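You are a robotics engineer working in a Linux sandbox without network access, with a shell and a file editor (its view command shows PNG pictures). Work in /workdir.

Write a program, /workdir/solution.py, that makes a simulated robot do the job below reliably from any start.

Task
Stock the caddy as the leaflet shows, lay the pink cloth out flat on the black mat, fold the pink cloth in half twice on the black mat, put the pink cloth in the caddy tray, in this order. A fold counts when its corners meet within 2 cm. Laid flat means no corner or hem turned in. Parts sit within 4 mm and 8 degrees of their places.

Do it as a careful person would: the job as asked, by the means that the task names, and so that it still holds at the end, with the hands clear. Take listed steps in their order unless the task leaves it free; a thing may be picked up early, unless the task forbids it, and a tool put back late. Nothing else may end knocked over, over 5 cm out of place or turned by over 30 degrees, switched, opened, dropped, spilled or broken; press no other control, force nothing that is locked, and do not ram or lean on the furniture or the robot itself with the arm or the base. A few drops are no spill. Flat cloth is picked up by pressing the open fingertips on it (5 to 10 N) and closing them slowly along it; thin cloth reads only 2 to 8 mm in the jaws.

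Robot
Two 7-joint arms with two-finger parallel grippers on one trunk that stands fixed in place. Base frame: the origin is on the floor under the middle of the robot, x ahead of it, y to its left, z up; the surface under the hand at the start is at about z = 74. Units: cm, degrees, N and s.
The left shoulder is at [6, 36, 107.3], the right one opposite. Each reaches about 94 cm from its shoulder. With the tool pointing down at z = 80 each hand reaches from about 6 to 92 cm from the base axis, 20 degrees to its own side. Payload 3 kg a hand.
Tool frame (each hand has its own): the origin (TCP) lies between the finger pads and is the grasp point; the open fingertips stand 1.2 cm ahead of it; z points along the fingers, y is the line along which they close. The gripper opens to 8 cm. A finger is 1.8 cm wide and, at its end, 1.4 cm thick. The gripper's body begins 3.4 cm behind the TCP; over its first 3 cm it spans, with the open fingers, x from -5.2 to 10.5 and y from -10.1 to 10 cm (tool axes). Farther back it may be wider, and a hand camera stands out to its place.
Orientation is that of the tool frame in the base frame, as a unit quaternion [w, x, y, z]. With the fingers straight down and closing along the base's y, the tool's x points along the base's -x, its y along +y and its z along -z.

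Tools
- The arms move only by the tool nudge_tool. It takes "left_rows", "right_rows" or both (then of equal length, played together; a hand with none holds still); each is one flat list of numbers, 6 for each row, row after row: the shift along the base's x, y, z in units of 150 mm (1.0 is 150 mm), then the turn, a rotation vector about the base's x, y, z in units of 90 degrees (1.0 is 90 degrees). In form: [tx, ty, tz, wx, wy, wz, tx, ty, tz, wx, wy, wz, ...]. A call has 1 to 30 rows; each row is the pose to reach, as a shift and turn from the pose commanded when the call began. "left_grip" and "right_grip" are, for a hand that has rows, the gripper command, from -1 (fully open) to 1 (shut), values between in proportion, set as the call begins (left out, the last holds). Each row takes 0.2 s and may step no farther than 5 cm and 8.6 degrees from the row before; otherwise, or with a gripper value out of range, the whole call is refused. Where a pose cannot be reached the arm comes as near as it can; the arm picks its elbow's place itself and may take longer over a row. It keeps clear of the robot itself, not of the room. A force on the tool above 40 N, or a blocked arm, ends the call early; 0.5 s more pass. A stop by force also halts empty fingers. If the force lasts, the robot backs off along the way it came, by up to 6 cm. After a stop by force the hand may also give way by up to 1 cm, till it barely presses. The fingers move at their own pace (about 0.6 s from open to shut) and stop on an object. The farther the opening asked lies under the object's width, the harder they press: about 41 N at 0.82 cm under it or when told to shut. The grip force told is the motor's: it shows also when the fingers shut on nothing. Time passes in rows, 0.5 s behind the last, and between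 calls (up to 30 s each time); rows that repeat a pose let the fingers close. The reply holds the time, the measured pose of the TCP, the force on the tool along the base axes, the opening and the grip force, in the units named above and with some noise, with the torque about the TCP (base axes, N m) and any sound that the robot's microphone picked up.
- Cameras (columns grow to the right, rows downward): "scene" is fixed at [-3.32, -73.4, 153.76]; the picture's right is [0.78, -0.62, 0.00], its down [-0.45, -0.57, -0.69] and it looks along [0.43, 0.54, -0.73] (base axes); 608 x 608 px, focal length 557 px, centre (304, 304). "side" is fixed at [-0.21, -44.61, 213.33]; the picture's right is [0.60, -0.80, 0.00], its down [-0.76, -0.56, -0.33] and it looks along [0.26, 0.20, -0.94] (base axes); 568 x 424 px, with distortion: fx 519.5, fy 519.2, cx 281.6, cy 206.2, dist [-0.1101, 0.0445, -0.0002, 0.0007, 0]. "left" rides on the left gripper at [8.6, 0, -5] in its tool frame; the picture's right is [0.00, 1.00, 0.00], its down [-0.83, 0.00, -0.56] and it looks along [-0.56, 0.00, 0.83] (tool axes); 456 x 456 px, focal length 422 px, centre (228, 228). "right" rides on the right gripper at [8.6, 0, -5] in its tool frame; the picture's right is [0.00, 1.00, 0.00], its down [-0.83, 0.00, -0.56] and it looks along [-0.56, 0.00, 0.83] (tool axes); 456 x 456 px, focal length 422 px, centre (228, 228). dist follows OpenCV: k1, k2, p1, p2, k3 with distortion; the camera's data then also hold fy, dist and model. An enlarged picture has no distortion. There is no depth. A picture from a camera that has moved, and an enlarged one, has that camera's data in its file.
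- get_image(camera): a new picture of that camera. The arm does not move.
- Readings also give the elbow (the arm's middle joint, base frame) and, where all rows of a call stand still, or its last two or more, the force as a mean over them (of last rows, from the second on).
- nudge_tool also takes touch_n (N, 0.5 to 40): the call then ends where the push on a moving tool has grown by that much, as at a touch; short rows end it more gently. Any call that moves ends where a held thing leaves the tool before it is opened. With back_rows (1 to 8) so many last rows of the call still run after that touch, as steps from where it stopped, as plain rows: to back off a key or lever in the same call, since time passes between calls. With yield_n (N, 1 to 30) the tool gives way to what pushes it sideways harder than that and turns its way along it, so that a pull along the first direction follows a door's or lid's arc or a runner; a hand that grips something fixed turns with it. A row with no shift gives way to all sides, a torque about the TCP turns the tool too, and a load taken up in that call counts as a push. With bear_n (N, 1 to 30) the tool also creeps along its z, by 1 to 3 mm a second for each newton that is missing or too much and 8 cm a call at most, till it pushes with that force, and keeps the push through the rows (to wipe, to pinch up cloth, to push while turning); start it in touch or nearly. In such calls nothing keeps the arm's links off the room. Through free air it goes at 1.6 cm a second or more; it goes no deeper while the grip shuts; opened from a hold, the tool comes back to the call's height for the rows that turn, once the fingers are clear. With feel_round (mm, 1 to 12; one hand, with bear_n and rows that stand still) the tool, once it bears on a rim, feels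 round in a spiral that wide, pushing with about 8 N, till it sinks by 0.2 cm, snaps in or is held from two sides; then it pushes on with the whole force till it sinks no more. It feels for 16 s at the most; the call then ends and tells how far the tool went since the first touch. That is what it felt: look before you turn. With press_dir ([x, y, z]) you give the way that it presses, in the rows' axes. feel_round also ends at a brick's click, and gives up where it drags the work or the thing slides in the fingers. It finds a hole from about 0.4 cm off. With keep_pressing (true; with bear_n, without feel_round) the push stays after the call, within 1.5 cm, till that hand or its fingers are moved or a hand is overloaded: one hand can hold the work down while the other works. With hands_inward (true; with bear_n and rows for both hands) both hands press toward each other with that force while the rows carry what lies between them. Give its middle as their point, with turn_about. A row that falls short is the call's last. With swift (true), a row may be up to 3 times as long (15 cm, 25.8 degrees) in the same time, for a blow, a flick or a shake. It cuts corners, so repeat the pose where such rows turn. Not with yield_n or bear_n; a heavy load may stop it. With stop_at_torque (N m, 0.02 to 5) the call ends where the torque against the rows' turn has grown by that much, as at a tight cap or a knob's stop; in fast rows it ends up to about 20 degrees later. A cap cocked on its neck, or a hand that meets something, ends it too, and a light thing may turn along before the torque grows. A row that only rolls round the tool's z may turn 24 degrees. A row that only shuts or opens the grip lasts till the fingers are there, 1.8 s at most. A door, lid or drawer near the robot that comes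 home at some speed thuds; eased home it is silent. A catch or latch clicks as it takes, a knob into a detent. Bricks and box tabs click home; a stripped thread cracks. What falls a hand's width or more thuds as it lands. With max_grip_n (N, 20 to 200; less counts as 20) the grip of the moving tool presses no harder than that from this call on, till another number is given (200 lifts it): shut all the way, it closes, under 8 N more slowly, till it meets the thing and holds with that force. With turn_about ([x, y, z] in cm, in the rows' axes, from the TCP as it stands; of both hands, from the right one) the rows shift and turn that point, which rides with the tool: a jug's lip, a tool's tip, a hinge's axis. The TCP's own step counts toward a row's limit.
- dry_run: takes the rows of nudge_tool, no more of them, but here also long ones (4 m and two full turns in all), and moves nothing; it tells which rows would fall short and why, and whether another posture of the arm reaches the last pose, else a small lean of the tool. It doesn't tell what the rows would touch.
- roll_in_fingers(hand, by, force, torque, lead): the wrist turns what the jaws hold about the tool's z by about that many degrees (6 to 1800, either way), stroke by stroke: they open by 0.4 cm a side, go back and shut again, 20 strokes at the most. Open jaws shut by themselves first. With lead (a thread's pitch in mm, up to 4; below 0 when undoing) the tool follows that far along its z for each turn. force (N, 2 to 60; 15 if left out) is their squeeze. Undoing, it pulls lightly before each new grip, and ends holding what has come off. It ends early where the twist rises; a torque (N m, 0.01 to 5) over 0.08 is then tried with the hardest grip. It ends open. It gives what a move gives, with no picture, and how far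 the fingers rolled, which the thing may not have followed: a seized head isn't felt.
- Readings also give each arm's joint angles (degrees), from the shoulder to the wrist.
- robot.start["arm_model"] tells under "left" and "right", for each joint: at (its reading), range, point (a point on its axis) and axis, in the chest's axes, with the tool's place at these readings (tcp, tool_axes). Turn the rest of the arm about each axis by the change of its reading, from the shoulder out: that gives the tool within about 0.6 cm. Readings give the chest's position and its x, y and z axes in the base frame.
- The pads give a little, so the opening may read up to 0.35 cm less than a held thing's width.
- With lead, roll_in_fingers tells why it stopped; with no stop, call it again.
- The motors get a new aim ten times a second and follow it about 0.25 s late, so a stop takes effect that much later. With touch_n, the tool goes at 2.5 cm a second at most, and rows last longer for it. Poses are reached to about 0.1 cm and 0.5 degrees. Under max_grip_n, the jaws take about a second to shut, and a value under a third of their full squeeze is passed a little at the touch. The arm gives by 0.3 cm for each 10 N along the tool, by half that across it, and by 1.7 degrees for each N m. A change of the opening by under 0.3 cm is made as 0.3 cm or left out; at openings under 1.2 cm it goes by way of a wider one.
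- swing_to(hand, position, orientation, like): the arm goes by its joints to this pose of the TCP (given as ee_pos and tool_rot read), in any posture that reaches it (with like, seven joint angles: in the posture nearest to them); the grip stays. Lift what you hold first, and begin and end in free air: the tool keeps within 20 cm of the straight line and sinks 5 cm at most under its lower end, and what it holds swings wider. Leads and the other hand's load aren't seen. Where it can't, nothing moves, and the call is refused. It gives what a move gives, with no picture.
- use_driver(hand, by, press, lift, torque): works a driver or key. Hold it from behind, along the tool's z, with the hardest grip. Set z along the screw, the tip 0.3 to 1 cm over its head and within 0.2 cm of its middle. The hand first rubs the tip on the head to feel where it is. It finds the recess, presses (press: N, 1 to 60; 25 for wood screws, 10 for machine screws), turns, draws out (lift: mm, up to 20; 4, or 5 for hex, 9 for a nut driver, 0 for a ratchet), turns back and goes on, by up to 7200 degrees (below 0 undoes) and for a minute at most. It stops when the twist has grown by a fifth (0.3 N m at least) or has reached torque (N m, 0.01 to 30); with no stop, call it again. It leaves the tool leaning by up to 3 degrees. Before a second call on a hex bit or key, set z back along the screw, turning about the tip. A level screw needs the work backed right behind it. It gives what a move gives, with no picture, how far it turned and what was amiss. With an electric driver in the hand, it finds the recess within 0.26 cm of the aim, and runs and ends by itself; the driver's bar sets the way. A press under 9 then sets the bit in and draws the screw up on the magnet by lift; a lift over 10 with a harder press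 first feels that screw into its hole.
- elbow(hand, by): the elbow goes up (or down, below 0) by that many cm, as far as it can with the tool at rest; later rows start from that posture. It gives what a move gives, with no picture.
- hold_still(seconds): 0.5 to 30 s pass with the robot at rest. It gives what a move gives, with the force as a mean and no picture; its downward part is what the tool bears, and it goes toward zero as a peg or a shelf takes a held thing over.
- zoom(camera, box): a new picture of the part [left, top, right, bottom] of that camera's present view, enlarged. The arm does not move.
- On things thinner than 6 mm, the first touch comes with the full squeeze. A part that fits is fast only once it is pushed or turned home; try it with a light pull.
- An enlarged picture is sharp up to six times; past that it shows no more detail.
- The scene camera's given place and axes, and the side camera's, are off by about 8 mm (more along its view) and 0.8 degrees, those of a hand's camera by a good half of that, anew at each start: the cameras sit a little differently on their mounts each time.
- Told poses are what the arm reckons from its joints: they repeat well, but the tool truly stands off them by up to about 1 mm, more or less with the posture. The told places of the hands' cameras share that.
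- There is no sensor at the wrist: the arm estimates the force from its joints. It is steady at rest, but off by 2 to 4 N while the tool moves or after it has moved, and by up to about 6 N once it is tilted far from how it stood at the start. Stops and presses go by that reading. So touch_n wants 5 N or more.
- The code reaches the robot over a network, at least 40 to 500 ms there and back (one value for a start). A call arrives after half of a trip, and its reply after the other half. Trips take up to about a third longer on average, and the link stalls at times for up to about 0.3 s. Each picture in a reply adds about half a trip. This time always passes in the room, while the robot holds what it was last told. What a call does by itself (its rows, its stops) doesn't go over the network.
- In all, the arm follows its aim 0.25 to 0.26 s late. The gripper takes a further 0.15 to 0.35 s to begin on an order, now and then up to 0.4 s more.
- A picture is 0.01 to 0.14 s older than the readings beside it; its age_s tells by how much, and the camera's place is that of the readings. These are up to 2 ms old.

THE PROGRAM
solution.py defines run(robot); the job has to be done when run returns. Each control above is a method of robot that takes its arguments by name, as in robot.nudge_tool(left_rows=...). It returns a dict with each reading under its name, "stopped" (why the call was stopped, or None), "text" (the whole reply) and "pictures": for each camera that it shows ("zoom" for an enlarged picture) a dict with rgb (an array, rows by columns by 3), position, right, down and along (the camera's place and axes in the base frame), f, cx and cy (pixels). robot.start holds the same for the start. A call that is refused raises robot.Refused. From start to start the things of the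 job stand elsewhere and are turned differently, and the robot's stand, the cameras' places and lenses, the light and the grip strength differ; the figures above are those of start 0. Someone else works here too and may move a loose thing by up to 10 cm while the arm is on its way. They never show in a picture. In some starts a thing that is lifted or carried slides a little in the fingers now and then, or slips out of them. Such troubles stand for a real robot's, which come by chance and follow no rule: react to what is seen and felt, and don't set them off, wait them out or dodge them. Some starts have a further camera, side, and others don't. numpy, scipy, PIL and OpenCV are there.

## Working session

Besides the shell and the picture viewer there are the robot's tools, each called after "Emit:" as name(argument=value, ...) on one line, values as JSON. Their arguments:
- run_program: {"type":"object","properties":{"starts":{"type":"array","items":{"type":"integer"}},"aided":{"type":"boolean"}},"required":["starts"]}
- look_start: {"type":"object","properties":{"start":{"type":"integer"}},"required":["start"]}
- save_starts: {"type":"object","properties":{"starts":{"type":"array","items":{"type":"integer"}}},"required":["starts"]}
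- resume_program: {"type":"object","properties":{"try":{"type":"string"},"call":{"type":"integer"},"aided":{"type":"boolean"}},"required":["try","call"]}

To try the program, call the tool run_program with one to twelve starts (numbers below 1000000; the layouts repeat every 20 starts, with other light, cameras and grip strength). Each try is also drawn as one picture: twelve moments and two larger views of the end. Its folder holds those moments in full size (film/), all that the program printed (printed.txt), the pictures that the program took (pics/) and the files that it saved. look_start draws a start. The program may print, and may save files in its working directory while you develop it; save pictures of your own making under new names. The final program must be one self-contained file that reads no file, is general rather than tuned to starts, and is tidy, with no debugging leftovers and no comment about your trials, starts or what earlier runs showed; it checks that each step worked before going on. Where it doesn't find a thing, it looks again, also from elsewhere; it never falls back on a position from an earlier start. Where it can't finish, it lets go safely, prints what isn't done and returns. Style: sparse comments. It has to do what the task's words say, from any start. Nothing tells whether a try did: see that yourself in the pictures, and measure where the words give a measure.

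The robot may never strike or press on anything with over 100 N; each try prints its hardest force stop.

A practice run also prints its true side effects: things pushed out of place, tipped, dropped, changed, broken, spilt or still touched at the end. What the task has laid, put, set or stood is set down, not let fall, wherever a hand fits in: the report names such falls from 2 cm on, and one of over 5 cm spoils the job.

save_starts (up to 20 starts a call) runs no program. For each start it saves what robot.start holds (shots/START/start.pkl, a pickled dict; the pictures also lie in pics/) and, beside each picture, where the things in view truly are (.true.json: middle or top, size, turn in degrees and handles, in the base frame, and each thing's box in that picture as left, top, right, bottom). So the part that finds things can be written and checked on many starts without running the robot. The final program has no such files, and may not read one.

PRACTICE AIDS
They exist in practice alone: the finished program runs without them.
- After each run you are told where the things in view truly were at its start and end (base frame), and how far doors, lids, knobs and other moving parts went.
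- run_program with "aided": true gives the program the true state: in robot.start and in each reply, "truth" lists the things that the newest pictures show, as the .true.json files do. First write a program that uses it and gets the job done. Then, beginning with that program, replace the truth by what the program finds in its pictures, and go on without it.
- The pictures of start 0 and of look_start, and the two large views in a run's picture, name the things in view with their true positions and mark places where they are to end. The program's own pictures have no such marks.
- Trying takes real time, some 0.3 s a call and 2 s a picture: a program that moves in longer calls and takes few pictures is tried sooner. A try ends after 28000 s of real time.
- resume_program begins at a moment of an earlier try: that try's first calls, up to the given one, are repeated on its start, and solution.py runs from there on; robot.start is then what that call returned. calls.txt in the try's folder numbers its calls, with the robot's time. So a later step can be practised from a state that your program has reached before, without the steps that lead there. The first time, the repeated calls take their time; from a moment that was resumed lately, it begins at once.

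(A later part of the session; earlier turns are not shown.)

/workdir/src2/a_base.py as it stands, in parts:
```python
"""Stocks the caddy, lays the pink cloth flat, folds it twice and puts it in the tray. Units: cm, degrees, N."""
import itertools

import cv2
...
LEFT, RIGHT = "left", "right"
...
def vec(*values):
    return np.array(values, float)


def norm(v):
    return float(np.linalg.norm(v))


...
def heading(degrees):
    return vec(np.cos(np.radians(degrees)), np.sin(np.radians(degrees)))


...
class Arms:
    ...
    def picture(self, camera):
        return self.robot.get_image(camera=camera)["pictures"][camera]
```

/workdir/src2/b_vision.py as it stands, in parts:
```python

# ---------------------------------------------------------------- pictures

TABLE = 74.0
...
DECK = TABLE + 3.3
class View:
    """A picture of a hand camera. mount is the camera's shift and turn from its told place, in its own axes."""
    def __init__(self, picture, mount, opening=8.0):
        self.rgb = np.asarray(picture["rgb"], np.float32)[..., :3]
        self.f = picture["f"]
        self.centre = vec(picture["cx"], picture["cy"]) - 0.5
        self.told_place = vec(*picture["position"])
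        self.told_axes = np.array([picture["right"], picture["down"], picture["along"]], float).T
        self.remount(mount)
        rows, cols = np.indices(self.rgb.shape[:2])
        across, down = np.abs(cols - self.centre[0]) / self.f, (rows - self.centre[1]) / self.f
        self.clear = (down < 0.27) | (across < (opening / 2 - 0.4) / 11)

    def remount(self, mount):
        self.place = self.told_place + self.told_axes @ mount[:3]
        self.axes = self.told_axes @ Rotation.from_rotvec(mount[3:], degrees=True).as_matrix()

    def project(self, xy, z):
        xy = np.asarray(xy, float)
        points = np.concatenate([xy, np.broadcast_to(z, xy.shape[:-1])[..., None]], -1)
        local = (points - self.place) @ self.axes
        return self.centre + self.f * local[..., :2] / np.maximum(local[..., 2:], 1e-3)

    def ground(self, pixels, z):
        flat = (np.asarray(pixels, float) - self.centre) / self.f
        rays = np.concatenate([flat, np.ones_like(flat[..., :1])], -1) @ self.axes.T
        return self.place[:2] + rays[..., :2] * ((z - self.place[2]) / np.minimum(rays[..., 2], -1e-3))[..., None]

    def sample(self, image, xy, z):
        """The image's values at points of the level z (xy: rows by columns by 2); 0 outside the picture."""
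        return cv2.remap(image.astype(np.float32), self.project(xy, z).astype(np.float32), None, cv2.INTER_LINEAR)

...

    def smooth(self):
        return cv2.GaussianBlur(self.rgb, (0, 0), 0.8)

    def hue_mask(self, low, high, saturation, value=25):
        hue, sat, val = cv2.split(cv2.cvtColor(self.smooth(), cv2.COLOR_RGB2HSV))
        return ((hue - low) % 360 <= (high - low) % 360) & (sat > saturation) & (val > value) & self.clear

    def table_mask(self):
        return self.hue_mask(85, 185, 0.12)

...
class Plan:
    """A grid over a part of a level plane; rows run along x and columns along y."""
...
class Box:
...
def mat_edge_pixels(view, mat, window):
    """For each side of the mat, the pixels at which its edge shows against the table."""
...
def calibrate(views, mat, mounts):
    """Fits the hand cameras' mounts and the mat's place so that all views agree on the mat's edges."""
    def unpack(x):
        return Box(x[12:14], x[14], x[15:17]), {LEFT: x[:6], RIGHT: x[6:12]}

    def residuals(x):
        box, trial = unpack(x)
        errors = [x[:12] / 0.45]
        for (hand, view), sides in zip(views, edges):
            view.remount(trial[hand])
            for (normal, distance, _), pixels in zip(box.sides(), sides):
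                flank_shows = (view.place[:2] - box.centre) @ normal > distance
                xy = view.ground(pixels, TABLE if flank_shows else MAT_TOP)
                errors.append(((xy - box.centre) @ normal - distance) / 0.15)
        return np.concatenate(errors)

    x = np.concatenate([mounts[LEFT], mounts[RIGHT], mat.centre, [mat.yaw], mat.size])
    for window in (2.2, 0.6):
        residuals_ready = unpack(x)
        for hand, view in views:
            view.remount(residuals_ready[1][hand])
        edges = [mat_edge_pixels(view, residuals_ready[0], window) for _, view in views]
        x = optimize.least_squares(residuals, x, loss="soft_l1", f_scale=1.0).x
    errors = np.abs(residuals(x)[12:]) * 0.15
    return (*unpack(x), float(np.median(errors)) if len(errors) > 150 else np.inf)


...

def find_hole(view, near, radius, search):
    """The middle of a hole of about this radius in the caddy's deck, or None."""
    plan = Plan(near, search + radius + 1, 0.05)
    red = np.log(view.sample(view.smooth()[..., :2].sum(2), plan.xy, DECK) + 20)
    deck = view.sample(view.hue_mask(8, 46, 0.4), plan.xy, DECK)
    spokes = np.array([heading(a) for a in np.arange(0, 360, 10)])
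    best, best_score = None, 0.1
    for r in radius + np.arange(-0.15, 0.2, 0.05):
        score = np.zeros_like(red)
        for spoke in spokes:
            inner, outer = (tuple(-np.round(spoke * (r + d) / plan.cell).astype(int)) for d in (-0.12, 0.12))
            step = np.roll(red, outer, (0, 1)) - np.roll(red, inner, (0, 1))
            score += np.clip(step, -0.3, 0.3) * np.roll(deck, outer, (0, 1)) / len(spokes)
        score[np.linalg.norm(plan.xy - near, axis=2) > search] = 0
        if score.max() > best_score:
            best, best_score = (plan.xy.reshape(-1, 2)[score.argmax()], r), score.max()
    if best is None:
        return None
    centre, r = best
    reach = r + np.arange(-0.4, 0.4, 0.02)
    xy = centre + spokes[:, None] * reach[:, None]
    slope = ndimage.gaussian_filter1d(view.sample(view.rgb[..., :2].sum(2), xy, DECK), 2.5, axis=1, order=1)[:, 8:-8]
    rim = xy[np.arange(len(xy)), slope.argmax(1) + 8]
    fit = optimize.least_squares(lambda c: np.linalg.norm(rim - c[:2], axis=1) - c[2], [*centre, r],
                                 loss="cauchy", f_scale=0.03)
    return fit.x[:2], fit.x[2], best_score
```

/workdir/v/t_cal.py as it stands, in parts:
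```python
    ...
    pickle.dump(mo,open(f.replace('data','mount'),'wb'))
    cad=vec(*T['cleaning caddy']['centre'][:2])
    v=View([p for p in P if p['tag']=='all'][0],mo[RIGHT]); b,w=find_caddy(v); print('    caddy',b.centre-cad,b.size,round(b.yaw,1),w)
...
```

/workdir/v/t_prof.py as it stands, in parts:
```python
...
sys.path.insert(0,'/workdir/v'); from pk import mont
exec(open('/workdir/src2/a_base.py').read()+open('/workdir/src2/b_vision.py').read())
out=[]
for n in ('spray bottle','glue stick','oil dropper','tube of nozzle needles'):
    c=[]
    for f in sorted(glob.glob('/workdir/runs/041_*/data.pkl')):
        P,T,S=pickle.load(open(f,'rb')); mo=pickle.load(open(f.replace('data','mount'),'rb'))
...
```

View /workdir/v/m.png

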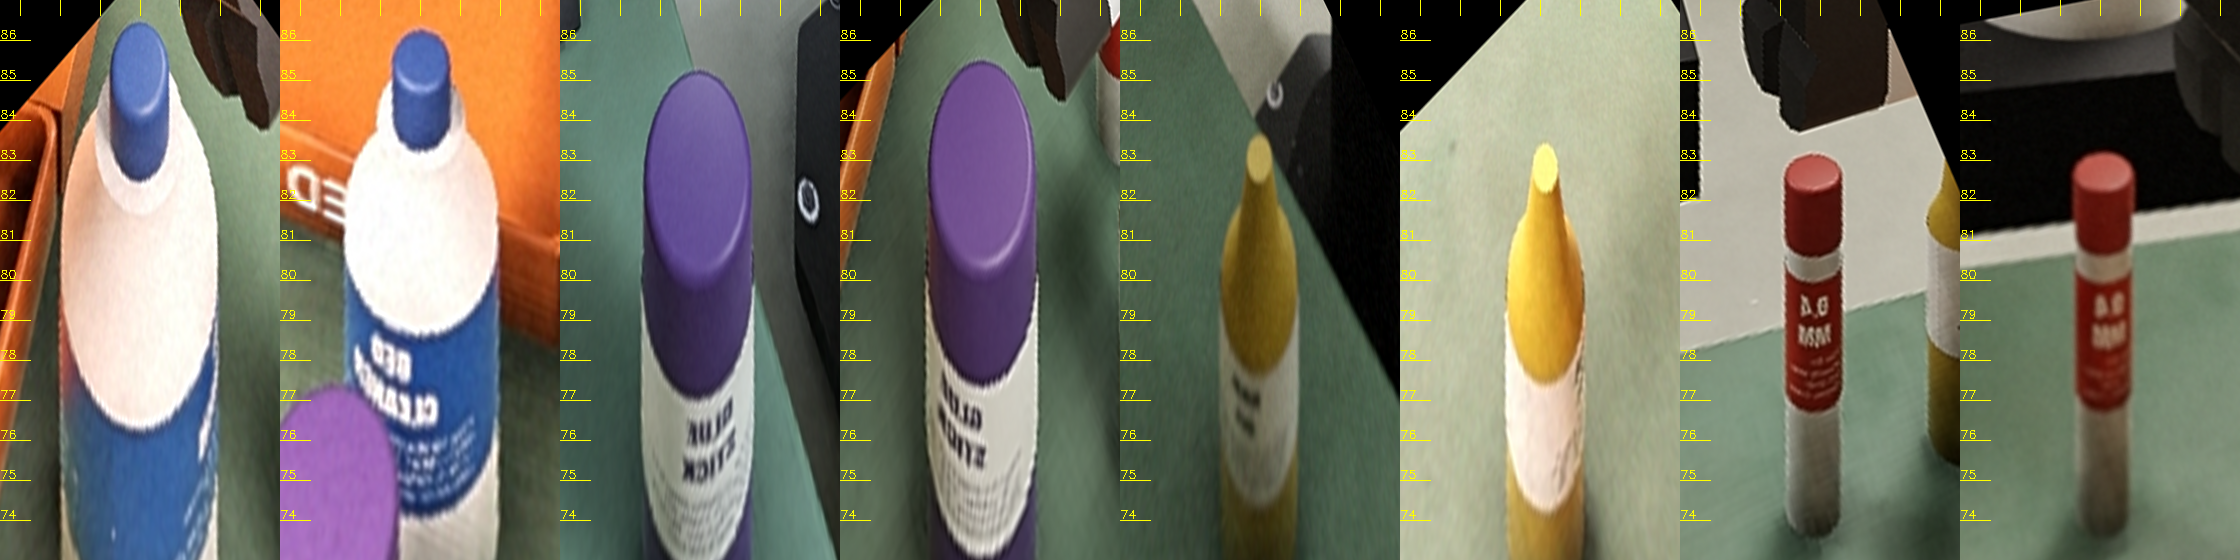

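```bash
cd /workdir && python3 - <<'E'
s=open('src2/b_vision.py').read()
i=s.index('def find_hole')
s=s[:i]+'''def find_hole(view, near, radius, search):
    """The middle of the hole of this radius in the caddy's deck within search of near, or None."""
    plan = Plan(near, search + radius + 1, 0.08)
    light = np.log(view.sample(view.smooth()[..., :2].sum(2), plan.xy, DECK) + 20)
    deck = view.sample(view.hue_mask(8, 46, 0.4), plan.xy, DECK)
    spokes = np.array([heading(a) for a in np.arange(0, 360, 10)])
    score = np.zeros_like(light)
    for spoke in spokes:
        inner, outer = (tuple(-np.round(spoke * (radius + d) / plan.cell).astype(int)) for d in (-0.16, 0.16))
        step = np.roll(light, outer, (0, 1)) - np.roll(light, inner, (0, 1))
        score += np.clip(step / 0.25, -1, 1) * np.roll(deck, outer, (0, 1)) / len(spokes)
    score[np.linalg.norm(plan.xy - near, axis=2) > search] = 0
    if score.max() < 0.65:
        return None
    centre = plan.xy.reshape(-1, 2)[score.argmax()]
    xy = centre + spokes[:, None] * (radius + np.arange(-0.45, 0.45, 0.02))[:, None]
    slope = ndimage.gaussian_filter1d(view.sample(view.rgb[..., :2].sum(2), xy, DECK), 2.5, axis=1, order=1)[:, 8:-8]
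    rim = xy[np.arange(len(xy)), slope.argmax(1) + 8]
    fit = optimize.least_squares(lambda c: np.linalg.norm(rim - c[:2], axis=1) - c[2], [*centre, radius],
                                 loss="cauchy", f_scale=0.03).x
    return fit[:2] if abs(fit[2] - radius) < 0.12 else None


# cap: heights and radii of the coloured top; grip: the TCP's height over the part's foot; hole: its hole's radius
Part = namedtuple("Part", "name hue saturation cap diameter height grip hole")
PARTS = (
    Part("spray bottle", (200, 242), 0.3, ((10.1, 0.72), (11.5, 0.72)), 3.8, 11.5, 8.4, 2.0),
    Part("glue stick", (246, 305), 0.2, ((5.8, 1.35), (9.2, 1.35)), 2.7, 9.2, 8.5, 1.45),
    Part("oil dropper", (39, 68), 0.5, ((5.2, 0.95), (6.2, 0.95), (8.8, 0.3)), 1.9, 8.8, 6.1, 1.05),
    Part("tube of needles", (345, 15), 0.42, ((3.4, 0.7), (8.6, 0.75)), 1.5, 8.6, 7.0, 0.8),
)


def find_part(view, part, foot=TABLE, allowed=None):
    """Where the part stands upright, from the patch of its colour that is most like its cap's outline; or None."""
    scale = view.f / norm(view.place - vec(*view.ground(view.centre, foot + part.height), foot + part.height))
    gap = 2 * int(0.2 * scale) + 1
    mask = cv2.morphologyEx(view.hue_mask(*part.hue, part.saturation).astype(np.uint8), cv2.MORPH_CLOSE,
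                            cv2.getStructuringElement(cv2.MORPH_ELLIPSE, (gap, gap)))
    count, labels, stats, centroids = cv2.connectedComponentsWithStats(mask)
    ring = np.array([heading(a) for a in range(0, 360, 15)])
    level = foot + np.mean([z for z, _ in part.cap])
    best, best_match = None, 0.55
    for k in np.argsort(-stats[1:, cv2.CC_STAT_AREA])[:8] + 1:
        target = xy = view.ground(centroids[k], level)
        if stats[k, cv2.CC_STAT_AREA] < 25 or norm(xy - view.place[:2]) > 70:
            continue
        for _ in range(3):
            hull = cv2.convexHull(np.concatenate([view.project(xy + r * ring, foot + z) for z, r in part.cap])
                                  .astype(np.float32))
            m = cv2.moments(hull)
            xy = xy + target - view.ground(vec(m["m10"], m["m01"]) / m["m00"], level)
        model = cv2.fillConvexPoly(np.zeros_like(mask), np.round(hull * 16).astype(np.int32), 1, shift=4) > 0
        common = (model & (labels == k)).sum()
        match = common / (max(model.sum(), m["m00"]) + stats[k, cv2.CC_STAT_AREA] - common)
        if match > best_match and (allowed is None or allowed(xy)):
            best, best_match = xy, match
    return best, best_match
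'''
open('src2/b_vision.py','w').write(s)
s=open('src2/a_base.py').read()
s=s.replace('import itertools\n','from collections import namedtuple\n')
open('src2/a_base.py','w').write(s)
E
cat > v/t_part.py <<'E'
import sys,glob,pickle,time
exec(open('/workdir/src2/a_base.py').read()+open('/workdir/src2/b_vision.py').read())
np.set_printoptions(precision=2,suppress=True,linewidth=200)
N=('spray bottle','glue stick','oil dropper','tube of nozzle needles')
for f in sorted(glob.glob('/workdir/runs/041_*/data.pkl')):
    P,T,S=pickle.load(open(f,'rb')); mo=pickle.load(open(f.replace('data','mount'),'rb'))
    cad=vec(*T['cleaning caddy']['centre'][:2])
    v=View([p for p in P if p['tag']=='all'][0],mo[RIGHT]);t=time.time()
    print(f[-16:-9],[find_hole(v,cad,q.hole,16)-cad for q in PARTS],time.time()-t)
    for n,q in zip(N,PARTS):
        b=vec(*T[n]['centre'][:2]); o=[]
        for p in P:
            if p['hand']!=RIGHT: continue
            v=View(p,mo[RIGHT]); px=v.project(b,74+q.height)
            vis=(px>12).all() and px[0]<444 and px[1]<345
            xy,mt=find_part(v,q)
            if xy is None:
                if vis: o.append(p['tag'][:4]+':MISS')
            else: o.append(f"{p['tag'][:4]}:{norm(xy-b):.2f}/{mt:.2f}")
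        print('  ',q.name[:5],*o)
E
python3 v/t_part.py | sed 's/array//g'
```

```text
start20 [([6.93, 9.83]), ([1.52, 9.82]), ([-3.09,  9.81]), ([-7.51,  9.79])] 0.6981174945831299
   spray high:0.12/0.60 all:0.12/0.68 spra:0.02/0.88
   glue  high:MISS all:0.22/0.63 spra:0.26/0.72 glue:0.07/0.92
   oil d high:MISS cal:MISS cal:MISS cal:MISS all:MISS oil :0.10/0.71 tube:0.14/0.69
   tube  high:MISS cal:MISS cal:0.08/0.61 cal:0.13/0.80 cal:MISS cal:16.02/0.56 all:MISS hole:15.91/0.71 oil :0.17/0.70 tube:0.11/0.85
start21 [([6.96, 9.89]), ([1.57, 9.88]), ([-3.04,  9.86]), ([-7.45,  9.85])] 0.8032643795013428
   spray high:0.11/0.68 all:0.08/0.65 spra:0.03/0.90 oil :0.06/0.89
   glue  high:0.10/0.69 cal:0.17/0.69 cal:0.13/0.86 cal:0.14/0.70 all:0.26/0.72 glue:0.03/0.90 tube:0.06/0.82
   oil d high:MISS all:MISS spra:0.08/0.74 glue:0.01/0.75 oil :0.10/0.82
   tube  high:MISS cal:MISS cal:0.11/0.72 cal:0.14/0.71 cal:MISS cal:MISS cal:MISS all:MISS hole:19.37/0.76 glue:0.08/0.76 tube:0.01/0.85
start23 [([6.96, 9.79]), ([1.55, 9.79]), ([-3.03,  9.78]), ([-7.45,  9.76])] 0.6922686100006104
   spray high:0.05/0.84 all:0.08/0.83 spra:0.05/0.96
   glue  high:0.05/0.75 cal:0.10/0.74 cal:0.08/0.83 cal:0.15/0.75 all:0.24/0.84 hole:0.22/0.85 glue:0.07/0.89 oil :0.15/0.87 tube:0.14/0.85
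   oil d high:0.07/0.68 cal:0.04/0.58 cal:0.04/0.82 cal:0.02/0.57 all:0.07/0.64 hole:0.07/0.67 glue:0.07/0.75 oil :0.08/0.88 tube:0.05/0.63
   tube  high:0.38/0.57 cal:0.08/0.71 cal:0.07/0.77 cal:0.05/0.86 cal:0.12/0.74 cal:0.09/0.71 cal:0.18/0.87 all:MISS hole:0.09/0.66 glue:0.09/0.79 oil :0.04/0.84 tube:0.03/0.88
start25 [([7.04, 9.85]), ([1.65, 9.88]), ([-2.96,  9.9 ]), ([-7.38,  9.91])] 0.5150060653686523
   spray high:4.46/0.56 spra:0.15/0.90
   glue  high:0.25/0.66 all:0.20/0.70 glue:0.14/0.92
   oil d high:0.10/0.62 cal:0.15/0.68 cal:0.16/0.78 cal:0.15/0.72 all:0.14/0.66 oil :0.11/0.95 tube:0.15/0.79
   tube  high:0.25/0.56 cal:0.17/0.77 cal:0.10/0.69 all:0.23/0.60 hole:17.21/0.58 oil :0.05/0.86 tube:0.10/0.89
start26 [([7.08, 9.82]), ([1.68, 9.82]), ([-2.92,  9.82]), ([-7.34,  9.82])] 0.5864310264587402
   spray high:MISS cal:0.06/0.68 cal:4.63/0.63 cal:0.04/0.88 cal:4.54/0.63 cal:0.12/0.62 cal:6.14/0.72 all:0.05/0.57 spra:0.06/0.88 glue:0.04/0.84 tube:0.34/0.59
   glue  high:0.06/0.70 cal:0.14/0.67 cal:0.12/0.87 cal:0.27/0.59 all:0.07/0.72 spra:0.03/0.82 glue:0.08/0.92 oil :0.04/0.80 tube:0.12/0.85
   oil d high:MISS all:MISS spra:MISS glue:0.04/0.61 oil :0.10/0.69
   tube  high:MISS cal:0.06/0.63 cal:0.16/0.67 cal:0.06/0.82 cal:0.07/0.76 cal:0.01/0.61 cal:0.59/0.69 all:MISS hole:18.14/0.67 spra:0.11/0.78 glue:0.02/0.77 tube:0.09/0.88
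start32 [([6.96, 9.66]), ([1.57, 9.71]), ([-3.03,  9.74]), ([-7.42,  9.77])] 0.5991873741149902
   spray high:0.25/0.66 all:0.14/0.66 spra:0.12/0.92 glue:0.20/0.88 oil :0.59/0.57
   glue  high:0.34/0.68 cal:0.38/0.72 cal:0.24/0.90 cal:0.41/0.71 all:0.22/0.79 spra:0.05/0.72 glue:0.11/0.93 oil :0.09/0.89 tube:0.13/0.87
   oil d high:0.23/0.57 cal:0.22/0.59 cal:0.21/0.79 all:0.10/0.59 glue:0.08/0.80 oil :0.12/0.93 tube:0.21/0.79
   tube  high:MISS cal:0.23/0.64 cal:0.21/0.78 cal:0.19/0.82 cal:0.26/0.73 cal:0.25/0.58 all:MISS hole:19.09/0.69 glue:0.19/0.74 oil :0.19/0.72 tube:0.12/0.87
```

```bash
cd /workdir && cat > v/t_hue.py <<'E'
import sys,glob,pickle,time
exec(open('/workdir/src2/a_base.py').read()+open('/workdir/src2/b_vision.py').read())
np.set_printoptions(precision=2,suppress=True,linewidth=200)
N=('spray bottle','glue stick','oil dropper','tube of nozzle needles')
def st(v,xy,z):
    px=v.project(xy,z); 
    if not((px>3).all() and (px<450).all()): return None
    hsv=cv2.cvtColor(v.smooth(),cv2.COLOR_RGB2HSV); h=hsv[int(round(px[1])),int(round(px[0]))]; return f'{h[0]:3.0f}/{h[1]:.2f}/{h[2]:3.0f}'
for f in sorted(glob.glob('/workdir/runs/041_*/data.pkl')):
    P,T,S=pickle.load(open(f,'rb')); mo=pickle.load(open(f.replace('data','mount'),'rb'))
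    cad=vec(*T['cleaning caddy']['centre'][:2])
    for tag in ('all','oil dropper'):
        v=View([p for p in P if p['tag']==tag][0],mo[RIGHT])
        print(f[-16:-9],tag[:3],'deck',st(v,cad+(-5,8),77.3),'tray',st(v,cad+(-5,0),74.7),[st(v,vec(*T[n]['centre'][:2])+d,74+z) for n,z,d in zip(N+(N[2],),(11.5,9.2,8.8,8.6,6.4),(0,0,0,0,0.45))])
import os
for n in list(range(36))+[47,67,87,107]:
    S=pickle.load(open(f'/workdir/shots/{n}/start.pkl','rb'))['pictures']
    T={t['name']:t for t in json.load(open(f'/workdir/shots/{n}/pics/000_scene.true.json'))['things']} if 0 else None
    v=View(S['right'],np.zeros(6)); hsv=cv2.cvtColor(v.smooth(),cv2.COLOR_RGB2HSV)
    o=v.hue_mask(5,50,0.5); t=v.table_mask()
    if o.sum()>500: print(n,'orange',np.percentile(hsv[o][:,0],[5,50,95,99]).round(0),np.median(hsv[o],0)[1:],'table',np.percentile(hsv[t][:,0],[2,50,98]).round(0),np.median(hsv[t],0)[1:])
    else: print(n,'none',v.rgb.mean(),v.rgb.max())
E
python3 v/t_hue.py | sed 's/array//g'
```

```text
start20 all deck  29/0.75/204 tray  29/0.75/204 ['220/0.50/155', '279/0.28/156', ' 48/0.55/218', '  6/0.64/189', ' 36/0.77/148']
start20 oil deck  29/0.77/200 tray  29/0.77/198 [None, None, ' 50/0.58/215', '  6/0.67/185', ' 40/0.80/157']
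start21 all deck  28/0.74/255 tray  28/0.73/255 ['220/0.43/236', '264/0.36/222', ' 60/0.43/255', '  4/0.58/247', ' 42/0.74/174']
start21 oil deck None tray  27/0.76/246 ['221/0.51/212', None, ' 58/0.54/255', None, ' 42/0.75/179']
start23 all deck  24/0.79/177 tray  25/0.74/196 ['220/0.42/215', '257/0.45/162', ' 51/0.55/211', '  1/0.66/144', ' 43/0.70/136']
start23 oil deck  25/0.76/192 tray  26/0.74/205 [None, '257/0.43/168', ' 52/0.55/217', '  2/0.69/160', ' 44/0.69/148']
start25 all deck  23/0.80/168 tray  23/0.81/165 [None, '264/0.35/118', ' 48/0.57/172', '  4/0.69/144', ' 43/0.83/ 97']
start25 oil deck None tray None [None, None, ' 48/0.67/196', '  5/0.78/136', ' 44/0.76/130']
start26 all deck  29/0.73/255 tray  29/0.73/254 ['224/0.42/204', '287/0.32/196', ' 59/0.42/255', '  6/0.56/254', ' 40/0.77/212']
start26 oil deck None tray  29/0.75/255 ['222/0.49/196', '287/0.30/191', ' 55/0.52/254', None, ' 40/0.75/215']
start32 all deck  28/0.75/195 tray  28/0.76/193 ['223/0.44/150', '273/0.39/145', ' 50/0.50/212', '  5/0.60/179', ' 41/0.75/105']
start32 oil deck None tray  27/0.80/175 [None, '271/0.45/133', ' 50/0.58/203', '  5/0.68/171', ' 39/0.75/114']
0 orange [16. 25. 27. 31.] [  0.79 184.59] table [ 94. 124. 134.] [  0.23 104.83]
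1 orange [17. 25. 27. 37.] [  0.79 192.24] table [ 97. 127. 137.] [  0.22 111.05]
2 orange [16. 27. 31. 32.] [  0.76 199.3 ] table [ 96. 124. 136.] [  0.23 143.53]
3 orange [17. 23. 26. 40.] [  0.81 184.19] table [ 86. 105. 120.] [  0.24 117.64]
4 orange [18. 26. 29. 29.] [  0.78 205.36] table [ 90. 117. 129.] [  0.23 120.35]
5 orange [11. 21. 33. 37.] [  0.82 153.38] table [ 89. 110. 119.] [ 0.28 81.41]
6 orange [17. 22. 25. 46.] [  0.8  162.23] table [ 96. 126. 139.] [  0.22 108.78]
7 none 0.91770387 5.0
8 orange [16. 23. 25. 28.] [  0.8 180.2] table [ 96. 125. 136.] [ 0.24 95.74]
9 orange [16. 24. 26. 26.] [  0.77 204.99] table [118. 148. 155.] [  0.27 122.74]
10 orange [16. 22. 24. 26.] [  0.79 164.89] table [103. 137. 144.] [  0.26 102.42]
11 orange [17. 25. 26. 27.] [  0.78 218.9 ] table [ 93. 120. 132.] [  0.2  124.14]
12 orange [17. 24. 27. 46.] [  0.79 191.79] table [ 93. 122. 132.] [  0.21 120.82]
13 orange [17. 24. 26. 31.] [  0.8  176.15] table [ 99. 123. 135.] [  0.23 111.95]
14 orange [16. 24. 27. 30.] [  0.79 133.49] table [121. 145. 182.] [ 0.29 81.92]
15 orange [17. 25. 27. 28.] [  0.77 186.46] table [126. 145. 154.] [  0.27 102.53]
16 orange [17. 24. 26. 37.] [  0.8  196.17] table [ 93. 117. 129.] [  0.24 121.89]
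17 orange [17. 24. 26. 40.] [  0.8  175.92] table [108. 134. 142.] [  0.25 112.24]
18 orange [16. 27. 30. 30.] [  0.75 224.72] table [103. 132. 142.] [  0.21 153.88]
19 orange [17. 22. 28. 32.] [  0.8  172.91] table [ 87. 106. 114.] [  0.28 114.65]
20 orange [17. 27. 29. 30.] [  0.78 186.18] table [ 87. 107. 119.] [  0.25 106.83]
21 orange [18. 25. 27. 28.] [  0.76 241.36] table [104. 134. 140.] [  0.25 142.85]
22 orange [16. 24. 27. 27.] [  0.78 199.44] table [ 89. 124. 136.] [  0.21 124.35]
23 orange [17. 25. 28. 28.] [  0.74 193.16] table [131. 150. 157.] [  0.24 140.85]
24 orange [18. 26. 29. 29.] [  0.75 209.09] table [111. 138. 147.] [  0.23 129.39]
25 orange [16. 20. 23. 27.] [  0.81 148.18] table [ 92. 124. 133.] [ 0.25 99.12]
26 orange [16. 25. 29. 43.] [  0.76 248.86] table [ 85.  94. 108.] [  0.18 168.36]
27 orange [16. 20. 23. 27.] [  0.8  146.86] table [ 96. 126. 137.] [ 0.26 82.82]
28 orange [17. 23. 25. 26.] [  0.8  190.59] table [ 92. 126. 135.] [  0.23 108.74]
29 orange [16. 23. 24. 27.] [  0.8  195.38] table [ 91. 124. 134.] [  0.23 121.96]
30 orange [17. 26. 28. 29.] [  0.75 196.27] table [106. 144. 149.] [  0.26 136.94]
31 orange [17. 27. 30. 30.] [  0.74 224.94] table [100. 134. 142.] [  0.21 151.4 ]
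32 orange [17. 25. 28. 46.] [  0.79 172.83] table [ 92. 116. 126.] [  0.22 109.1 ]
33 orange [16. 29. 33. 34.] [  0.72 253.47] table [ 94. 122. 136.] [  0.18 168.46]
34 orange [17. 21. 23. 34.] [  0.83 140.19] table [ 94. 130. 140.] [ 0.24 93.85]
35 orange [18. 25. 28. 32.] [  0.78 204.02] table [106. 131. 139.] [  0.23 146.68]
47 orange [14. 22. 24. 25.] [  0.78 168.44] table [ 98. 132. 138.] [  0.23 106.84]
67 orange [16. 22. 24. 27.] [  0.79 184.67] table [ 92. 129. 137.] [  0.23 109.73]
87 orange [16. 20. 23. 25.] [  0.79 150.84] table [ 89. 121. 131.] [  0.23 100.59]
107 orange [18. 24. 25. 25.] [ 0.85 93.21] table [130. 147. 153.] [ 0.36 46.58]
```

```bash
cd /workdir && python3 - <<'E'
s=open('src2/b_vision.py').read()
s=s.replace("self.hue_mask(85, 185, 0.12)","self.hue_mask(72, 190, 0.1)")
s=s.replace('''    def hue_mask(self, low, high, saturation, value=25):
        hue, sat, val = cv2.split(cv2.cvtColor(self.smooth(), cv2.COLOR_RGB2HSV))
        return ((hue - low) % 360 <= (high - low) % 360) & (sat > saturation) & (val > value) & self.clear
''','''    def hue_mask(self, low, high, saturation):
        hue, sat, value = cv2.split(self.hsv)
        return ((hue - low) % 360 <= (high - low) % 360) & (sat > saturation) & (value > 20) & self.clear
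''')
s=s.replace('''    def smooth(self):
        return cv2.GaussianBlur(self.rgb, (0, 0), 0.8)

''','')
s=s.replace("view.smooth()","view.smooth").replace("self.smooth()","self.smooth")
s=s.replace('''        self.f = picture["f"]
''','''        self.smooth = cv2.GaussianBlur(self.rgb, (0, 0), 0.8)
        self.hsv = cv2.cvtColor(self.smooth, cv2.COLOR_RGB2HSV)
        self.f = picture["f"]
''')
s=s.replace('''        residuals_ready = unpack(x)
        for hand, view in views:
            view.remount(residuals_ready[1][hand])
        edges = [mat_edge_pixels(view, residuals_ready[0], window) for _, view in views]
''','''        mat, mounts = unpack(x)
        for hand, view in views:
            view.remount(mounts[hand])
        edges = [mat_edge_pixels(view, mat, window) for _, view in views]
''')
s=s.replace('(39, 68), 0.5,','(33, 66), 0.42,')
i=s.index('def find_part')
s=s[:i]+'''def part_mask(view, part):
    low, high = part.hue
    orange = view.hue_mask(12, 40, 0.6)
    if 30 < low < 60 and orange.sum() > 4000:
        low = max(low, np.median(view.hsv[orange][:, 0]) + 8)
    return view.hue_mask(low, high, part.saturation)


def find_part(view, part, foot=TABLE):
    """Places where the part may stand, best first, each with how well a patch of its colour matches its cap."""
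    level = foot + np.mean([z for z, _ in part.cap])
    scale = view.f / norm(view.place - vec(*view.ground(view.centre, level), level))
    gap = cv2.getStructuringElement(cv2.MORPH_ELLIPSE, (2 * int(0.2 * scale) + 1,) * 2)
    mask = cv2.morphologyEx(part_mask(view, part).astype(np.uint8), cv2.MORPH_CLOSE, gap)
    mask = cv2.morphologyEx(mask, cv2.MORPH_OPEN, gap)
    _, labels, stats, centroids = cv2.connectedComponentsWithStats(mask)
    ring = np.array([heading(a) for a in range(0, 360, 15)])
    places = []
    for k in np.argsort(-stats[1:, cv2.CC_STAT_AREA])[:8] + 1:
        area = stats[k, cv2.CC_STAT_AREA]
        target = xy = view.ground(centroids[k], level)
        if area < 20 or norm(xy - view.place[:2]) > 70:
            continue
        for _ in range(3):
            cap = np.concatenate([view.project(xy + r * ring, foot + z) for z, r in part.cap])
            hull = cv2.convexHull(cap.astype(np.float32))
            m = cv2.moments(hull)
            xy = xy + target - view.ground(vec(m["m10"], m["m01"]) / m["m00"], level)
        model = cv2.fillConvexPoly(np.zeros_like(mask), np.round(hull * 16).astype(np.int32), 1, shift=4) > 0
        common = (model & (labels == k)).sum()
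        places.append((xy, common / (max(model.sum(), m["m00"]) + area - common)))
    return sorted((p for p in places if p[1] > 0.12), key=lambda p: -p[1])
'''
open('src2/b_vision.py','w').write(s)
s=open('v/t_part.py').read()
s=s.replace("xy,mt=find_part(v,q)","xy,mt=([c for c in find_part(v,q) if (np.abs(c[0]-cad)>(10,12.7)).any()]+[(None,0)])[0]")
open('v/t_part.py','w').write(s)
E
python3 v/t_part.py | sed 's/array//g'
```

```text
start20 [([6.93, 9.83]), ([1.52, 9.82]), ([-3.09,  9.81]), ([-7.51,  9.79])] 0.7167026996612549
   spray high:0.12/0.60 all:0.12/0.68 spra:0.02/0.88 glue:0.37/0.53
   glue  high:0.12/0.38 all:0.22/0.62 spra:0.26/0.72 glue:0.07/0.92 oil :1.09/0.15
   oil d high:0.13/0.63 cal:0.22/0.52 cal:3.13/0.23 cal:0.30/0.51 cal:3.17/0.28 cal:0.19/0.49 cal:0.47/0.23 all:0.24/0.61 oil :0.11/0.77 tube:0.11/0.80
   tube  high:0.55/0.39 cal:0.64/0.38 cal:0.06/0.59 cal:0.94/0.51 cal:0.50/0.39 cal:0.60/0.37 cal:2.35/0.38 all:0.46/0.46 glue:21.89/0.18 oil :0.18/0.68 tube:0.11/0.85
start21 [([6.96, 9.89]), ([1.57, 9.88]), ([-3.04,  9.86]), ([-7.45,  9.85])] 0.6366596221923828
   spray high:0.11/0.67 all:0.09/0.64 spra:0.03/0.90 oil :0.06/0.89
   glue  high:0.10/0.69 cal:0.17/0.69 cal:0.13/0.86 cal:1.41/0.12 cal:0.14/0.70 cal:1.10/0.25 all:0.26/0.72 glue:0.03/0.90 oil :0.76/0.38 tube:0.06/0.82
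   oil d high:0.04/0.69 cal:3.61/0.24 all:0.07/0.70 spra:0.11/0.82 glue:0.01/0.80 oil :0.06/0.97 tube:3.47/0.31
   tube  high:0.27/0.45 cal:0.45/0.45 cal:0.11/0.71 cal:0.93/0.50 cal:0.44/0.53 cal:0.37/0.42 cal:1.61/0.38 all:0.57/0.40 glue:0.08/0.76 oil :21.95/0.15 tube:0.01/0.85
start23 [([6.96, 9.79]), ([1.55, 9.79]), ([-3.03,  9.78]), ([-7.45,  9.76])] 0.6443126201629639
   spray high:0.05/0.83 all:0.08/0.82 hole:5.00/0.48 spra:0.05/0.96
   glue  high:0.05/0.75 cal:0.10/0.74 cal:0.77/0.42 cal:0.08/0.83 cal:0.47/0.54 cal:0.15/0.75 cal:0.81/0.36 all:0.26/0.84 hole:0.24/0.85 glue:0.07/0.89 oil :0.15/0.88 tube:0.14/0.85
   oil d high:0.02/0.79 cal:0.02/0.66 cal:0.02/0.90 cal:3.35/0.21 cal:0.03/0.64 cal:5.17/0.25 all:0.08/0.73 hole:0.06/0.76 spra:38.72/0.25 glue:0.09/0.80 oil :0.09/0.94 tube:0.03/0.71
   tube  high:0.38/0.57 cal:0.38/0.53 cal:0.07/0.76 cal:0.77/0.52 cal:0.55/0.53 cal:0.10/0.70 cal:1.07/0.47 all:0.26/0.55 hole:0.10/0.64 glue:0.15/0.72 oil :0.03/0.83 tube:0.03/0.87
start25 [([7.04, 9.85]), ([1.65, 9.88]), ([-2.96,  9.9 ]), ([-7.38,  9.91])] 0.5592081546783447
   spray high:4.47/0.57 all:4.32/0.60 spra:0.15/0.90
   glue  high:0.25/0.66 all:0.20/0.70 spra:4.35/0.14 glue:0.14/0.92 oil :4.79/0.18 tube:0.74/0.41
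   oil d high:0.12/0.73 cal:0.18/0.76 cal:3.18/0.34 cal:0.20/0.84 cal:0.58/0.45 cal:0.15/0.81 cal:5.95/0.36 all:0.15/0.80 spra:44.10/0.67 oil :0.12/0.97 tube:0.16/0.85
   tube  high:0.25/0.56 cal:0.47/0.34 cal:0.17/0.77 cal:0.59/0.45 all:0.23/0.60 spra:15.61/0.13 glue:1.48/0.27 oil :0.42/0.60 tube:0.10/0.88
start26 [([7.08, 9.82]), ([1.68, 9.82]), ([-2.92,  9.82]), ([-7.34,  9.82])] 0.6988778114318848
   spray high:0.08/0.54 cal:0.06/0.67 cal:4.64/0.63 cal:0.04/0.88 cal:4.54/0.64 cal:0.11/0.62 all:0.06/0.56 spra:0.06/0.88 glue:0.04/0.84 oil :3.77/0.49 tube:0.34/0.59
   glue  high:0.06/0.70 cal:0.14/0.66 cal:4.08/0.14 cal:0.12/0.87 cal:4.14/0.15 cal:0.29/0.57 cal:6.64/0.17 all:0.07/0.72 spra:0.03/0.81 glue:0.08/0.92 oil :0.04/0.80 tube:0.12/0.85
   oil d high:0.09/0.47 cal:19.45/0.20 cal:31.80/0.13 cal:3.86/0.18 cal:29.01/0.26 all:0.01/0.60 spra:0.05/0.60 glue:0.15/0.79 oil :0.07/0.78 tube:3.90/0.16
   tube  high:0.23/0.51 cal:0.06/0.60 cal:0.20/0.64 cal:0.86/0.51 cal:0.07/0.76 cal:0.02/0.59 cal:2.21/0.36 all:0.48/0.46 spra:0.19/0.71 glue:0.02/0.76 oil :22.16/0.19 tube:0.09/0.87
start32 [([6.96, 9.66]), ([1.57, 9.71]), ([-3.03,  9.74]), ([-7.42,  9.77])] 0.6823205947875977
   spray high:0.24/0.67 all:0.14/0.65 spra:0.12/0.92 glue:0.20/0.88 oil :0.59/0.57 tube:4.86/0.54
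   glue  high:0.34/0.68 cal:0.38/0.72 cal:0.24/0.90 cal:4.33/0.15 cal:0.42/0.71 all:0.22/0.79 spra:0.05/0.72 glue:0.11/0.93 oil :0.09/0.89 tube:0.13/0.86
   oil d high:0.21/0.66 cal:0.23/0.68 cal:3.24/0.20 cal:0.23/0.83 cal:3.16/0.25 cal:0.21/0.66 cal:5.78/0.39 all:0.08/0.78 spra:0.26/0.52 glue:0.09/0.87 oil :0.14/0.97 tube:0.16/0.88
   tube  high:0.51/0.45 cal:0.58/0.46 cal:0.21/0.78 cal:0.22/0.77 cal:0.27/0.73 cal:0.25/0.57 cal:2.08/0.37 all:0.48/0.48 spra:19.46/0.17 glue:0.20/0.73 oil :0.21/0.70 tube:0.12/0.87
```

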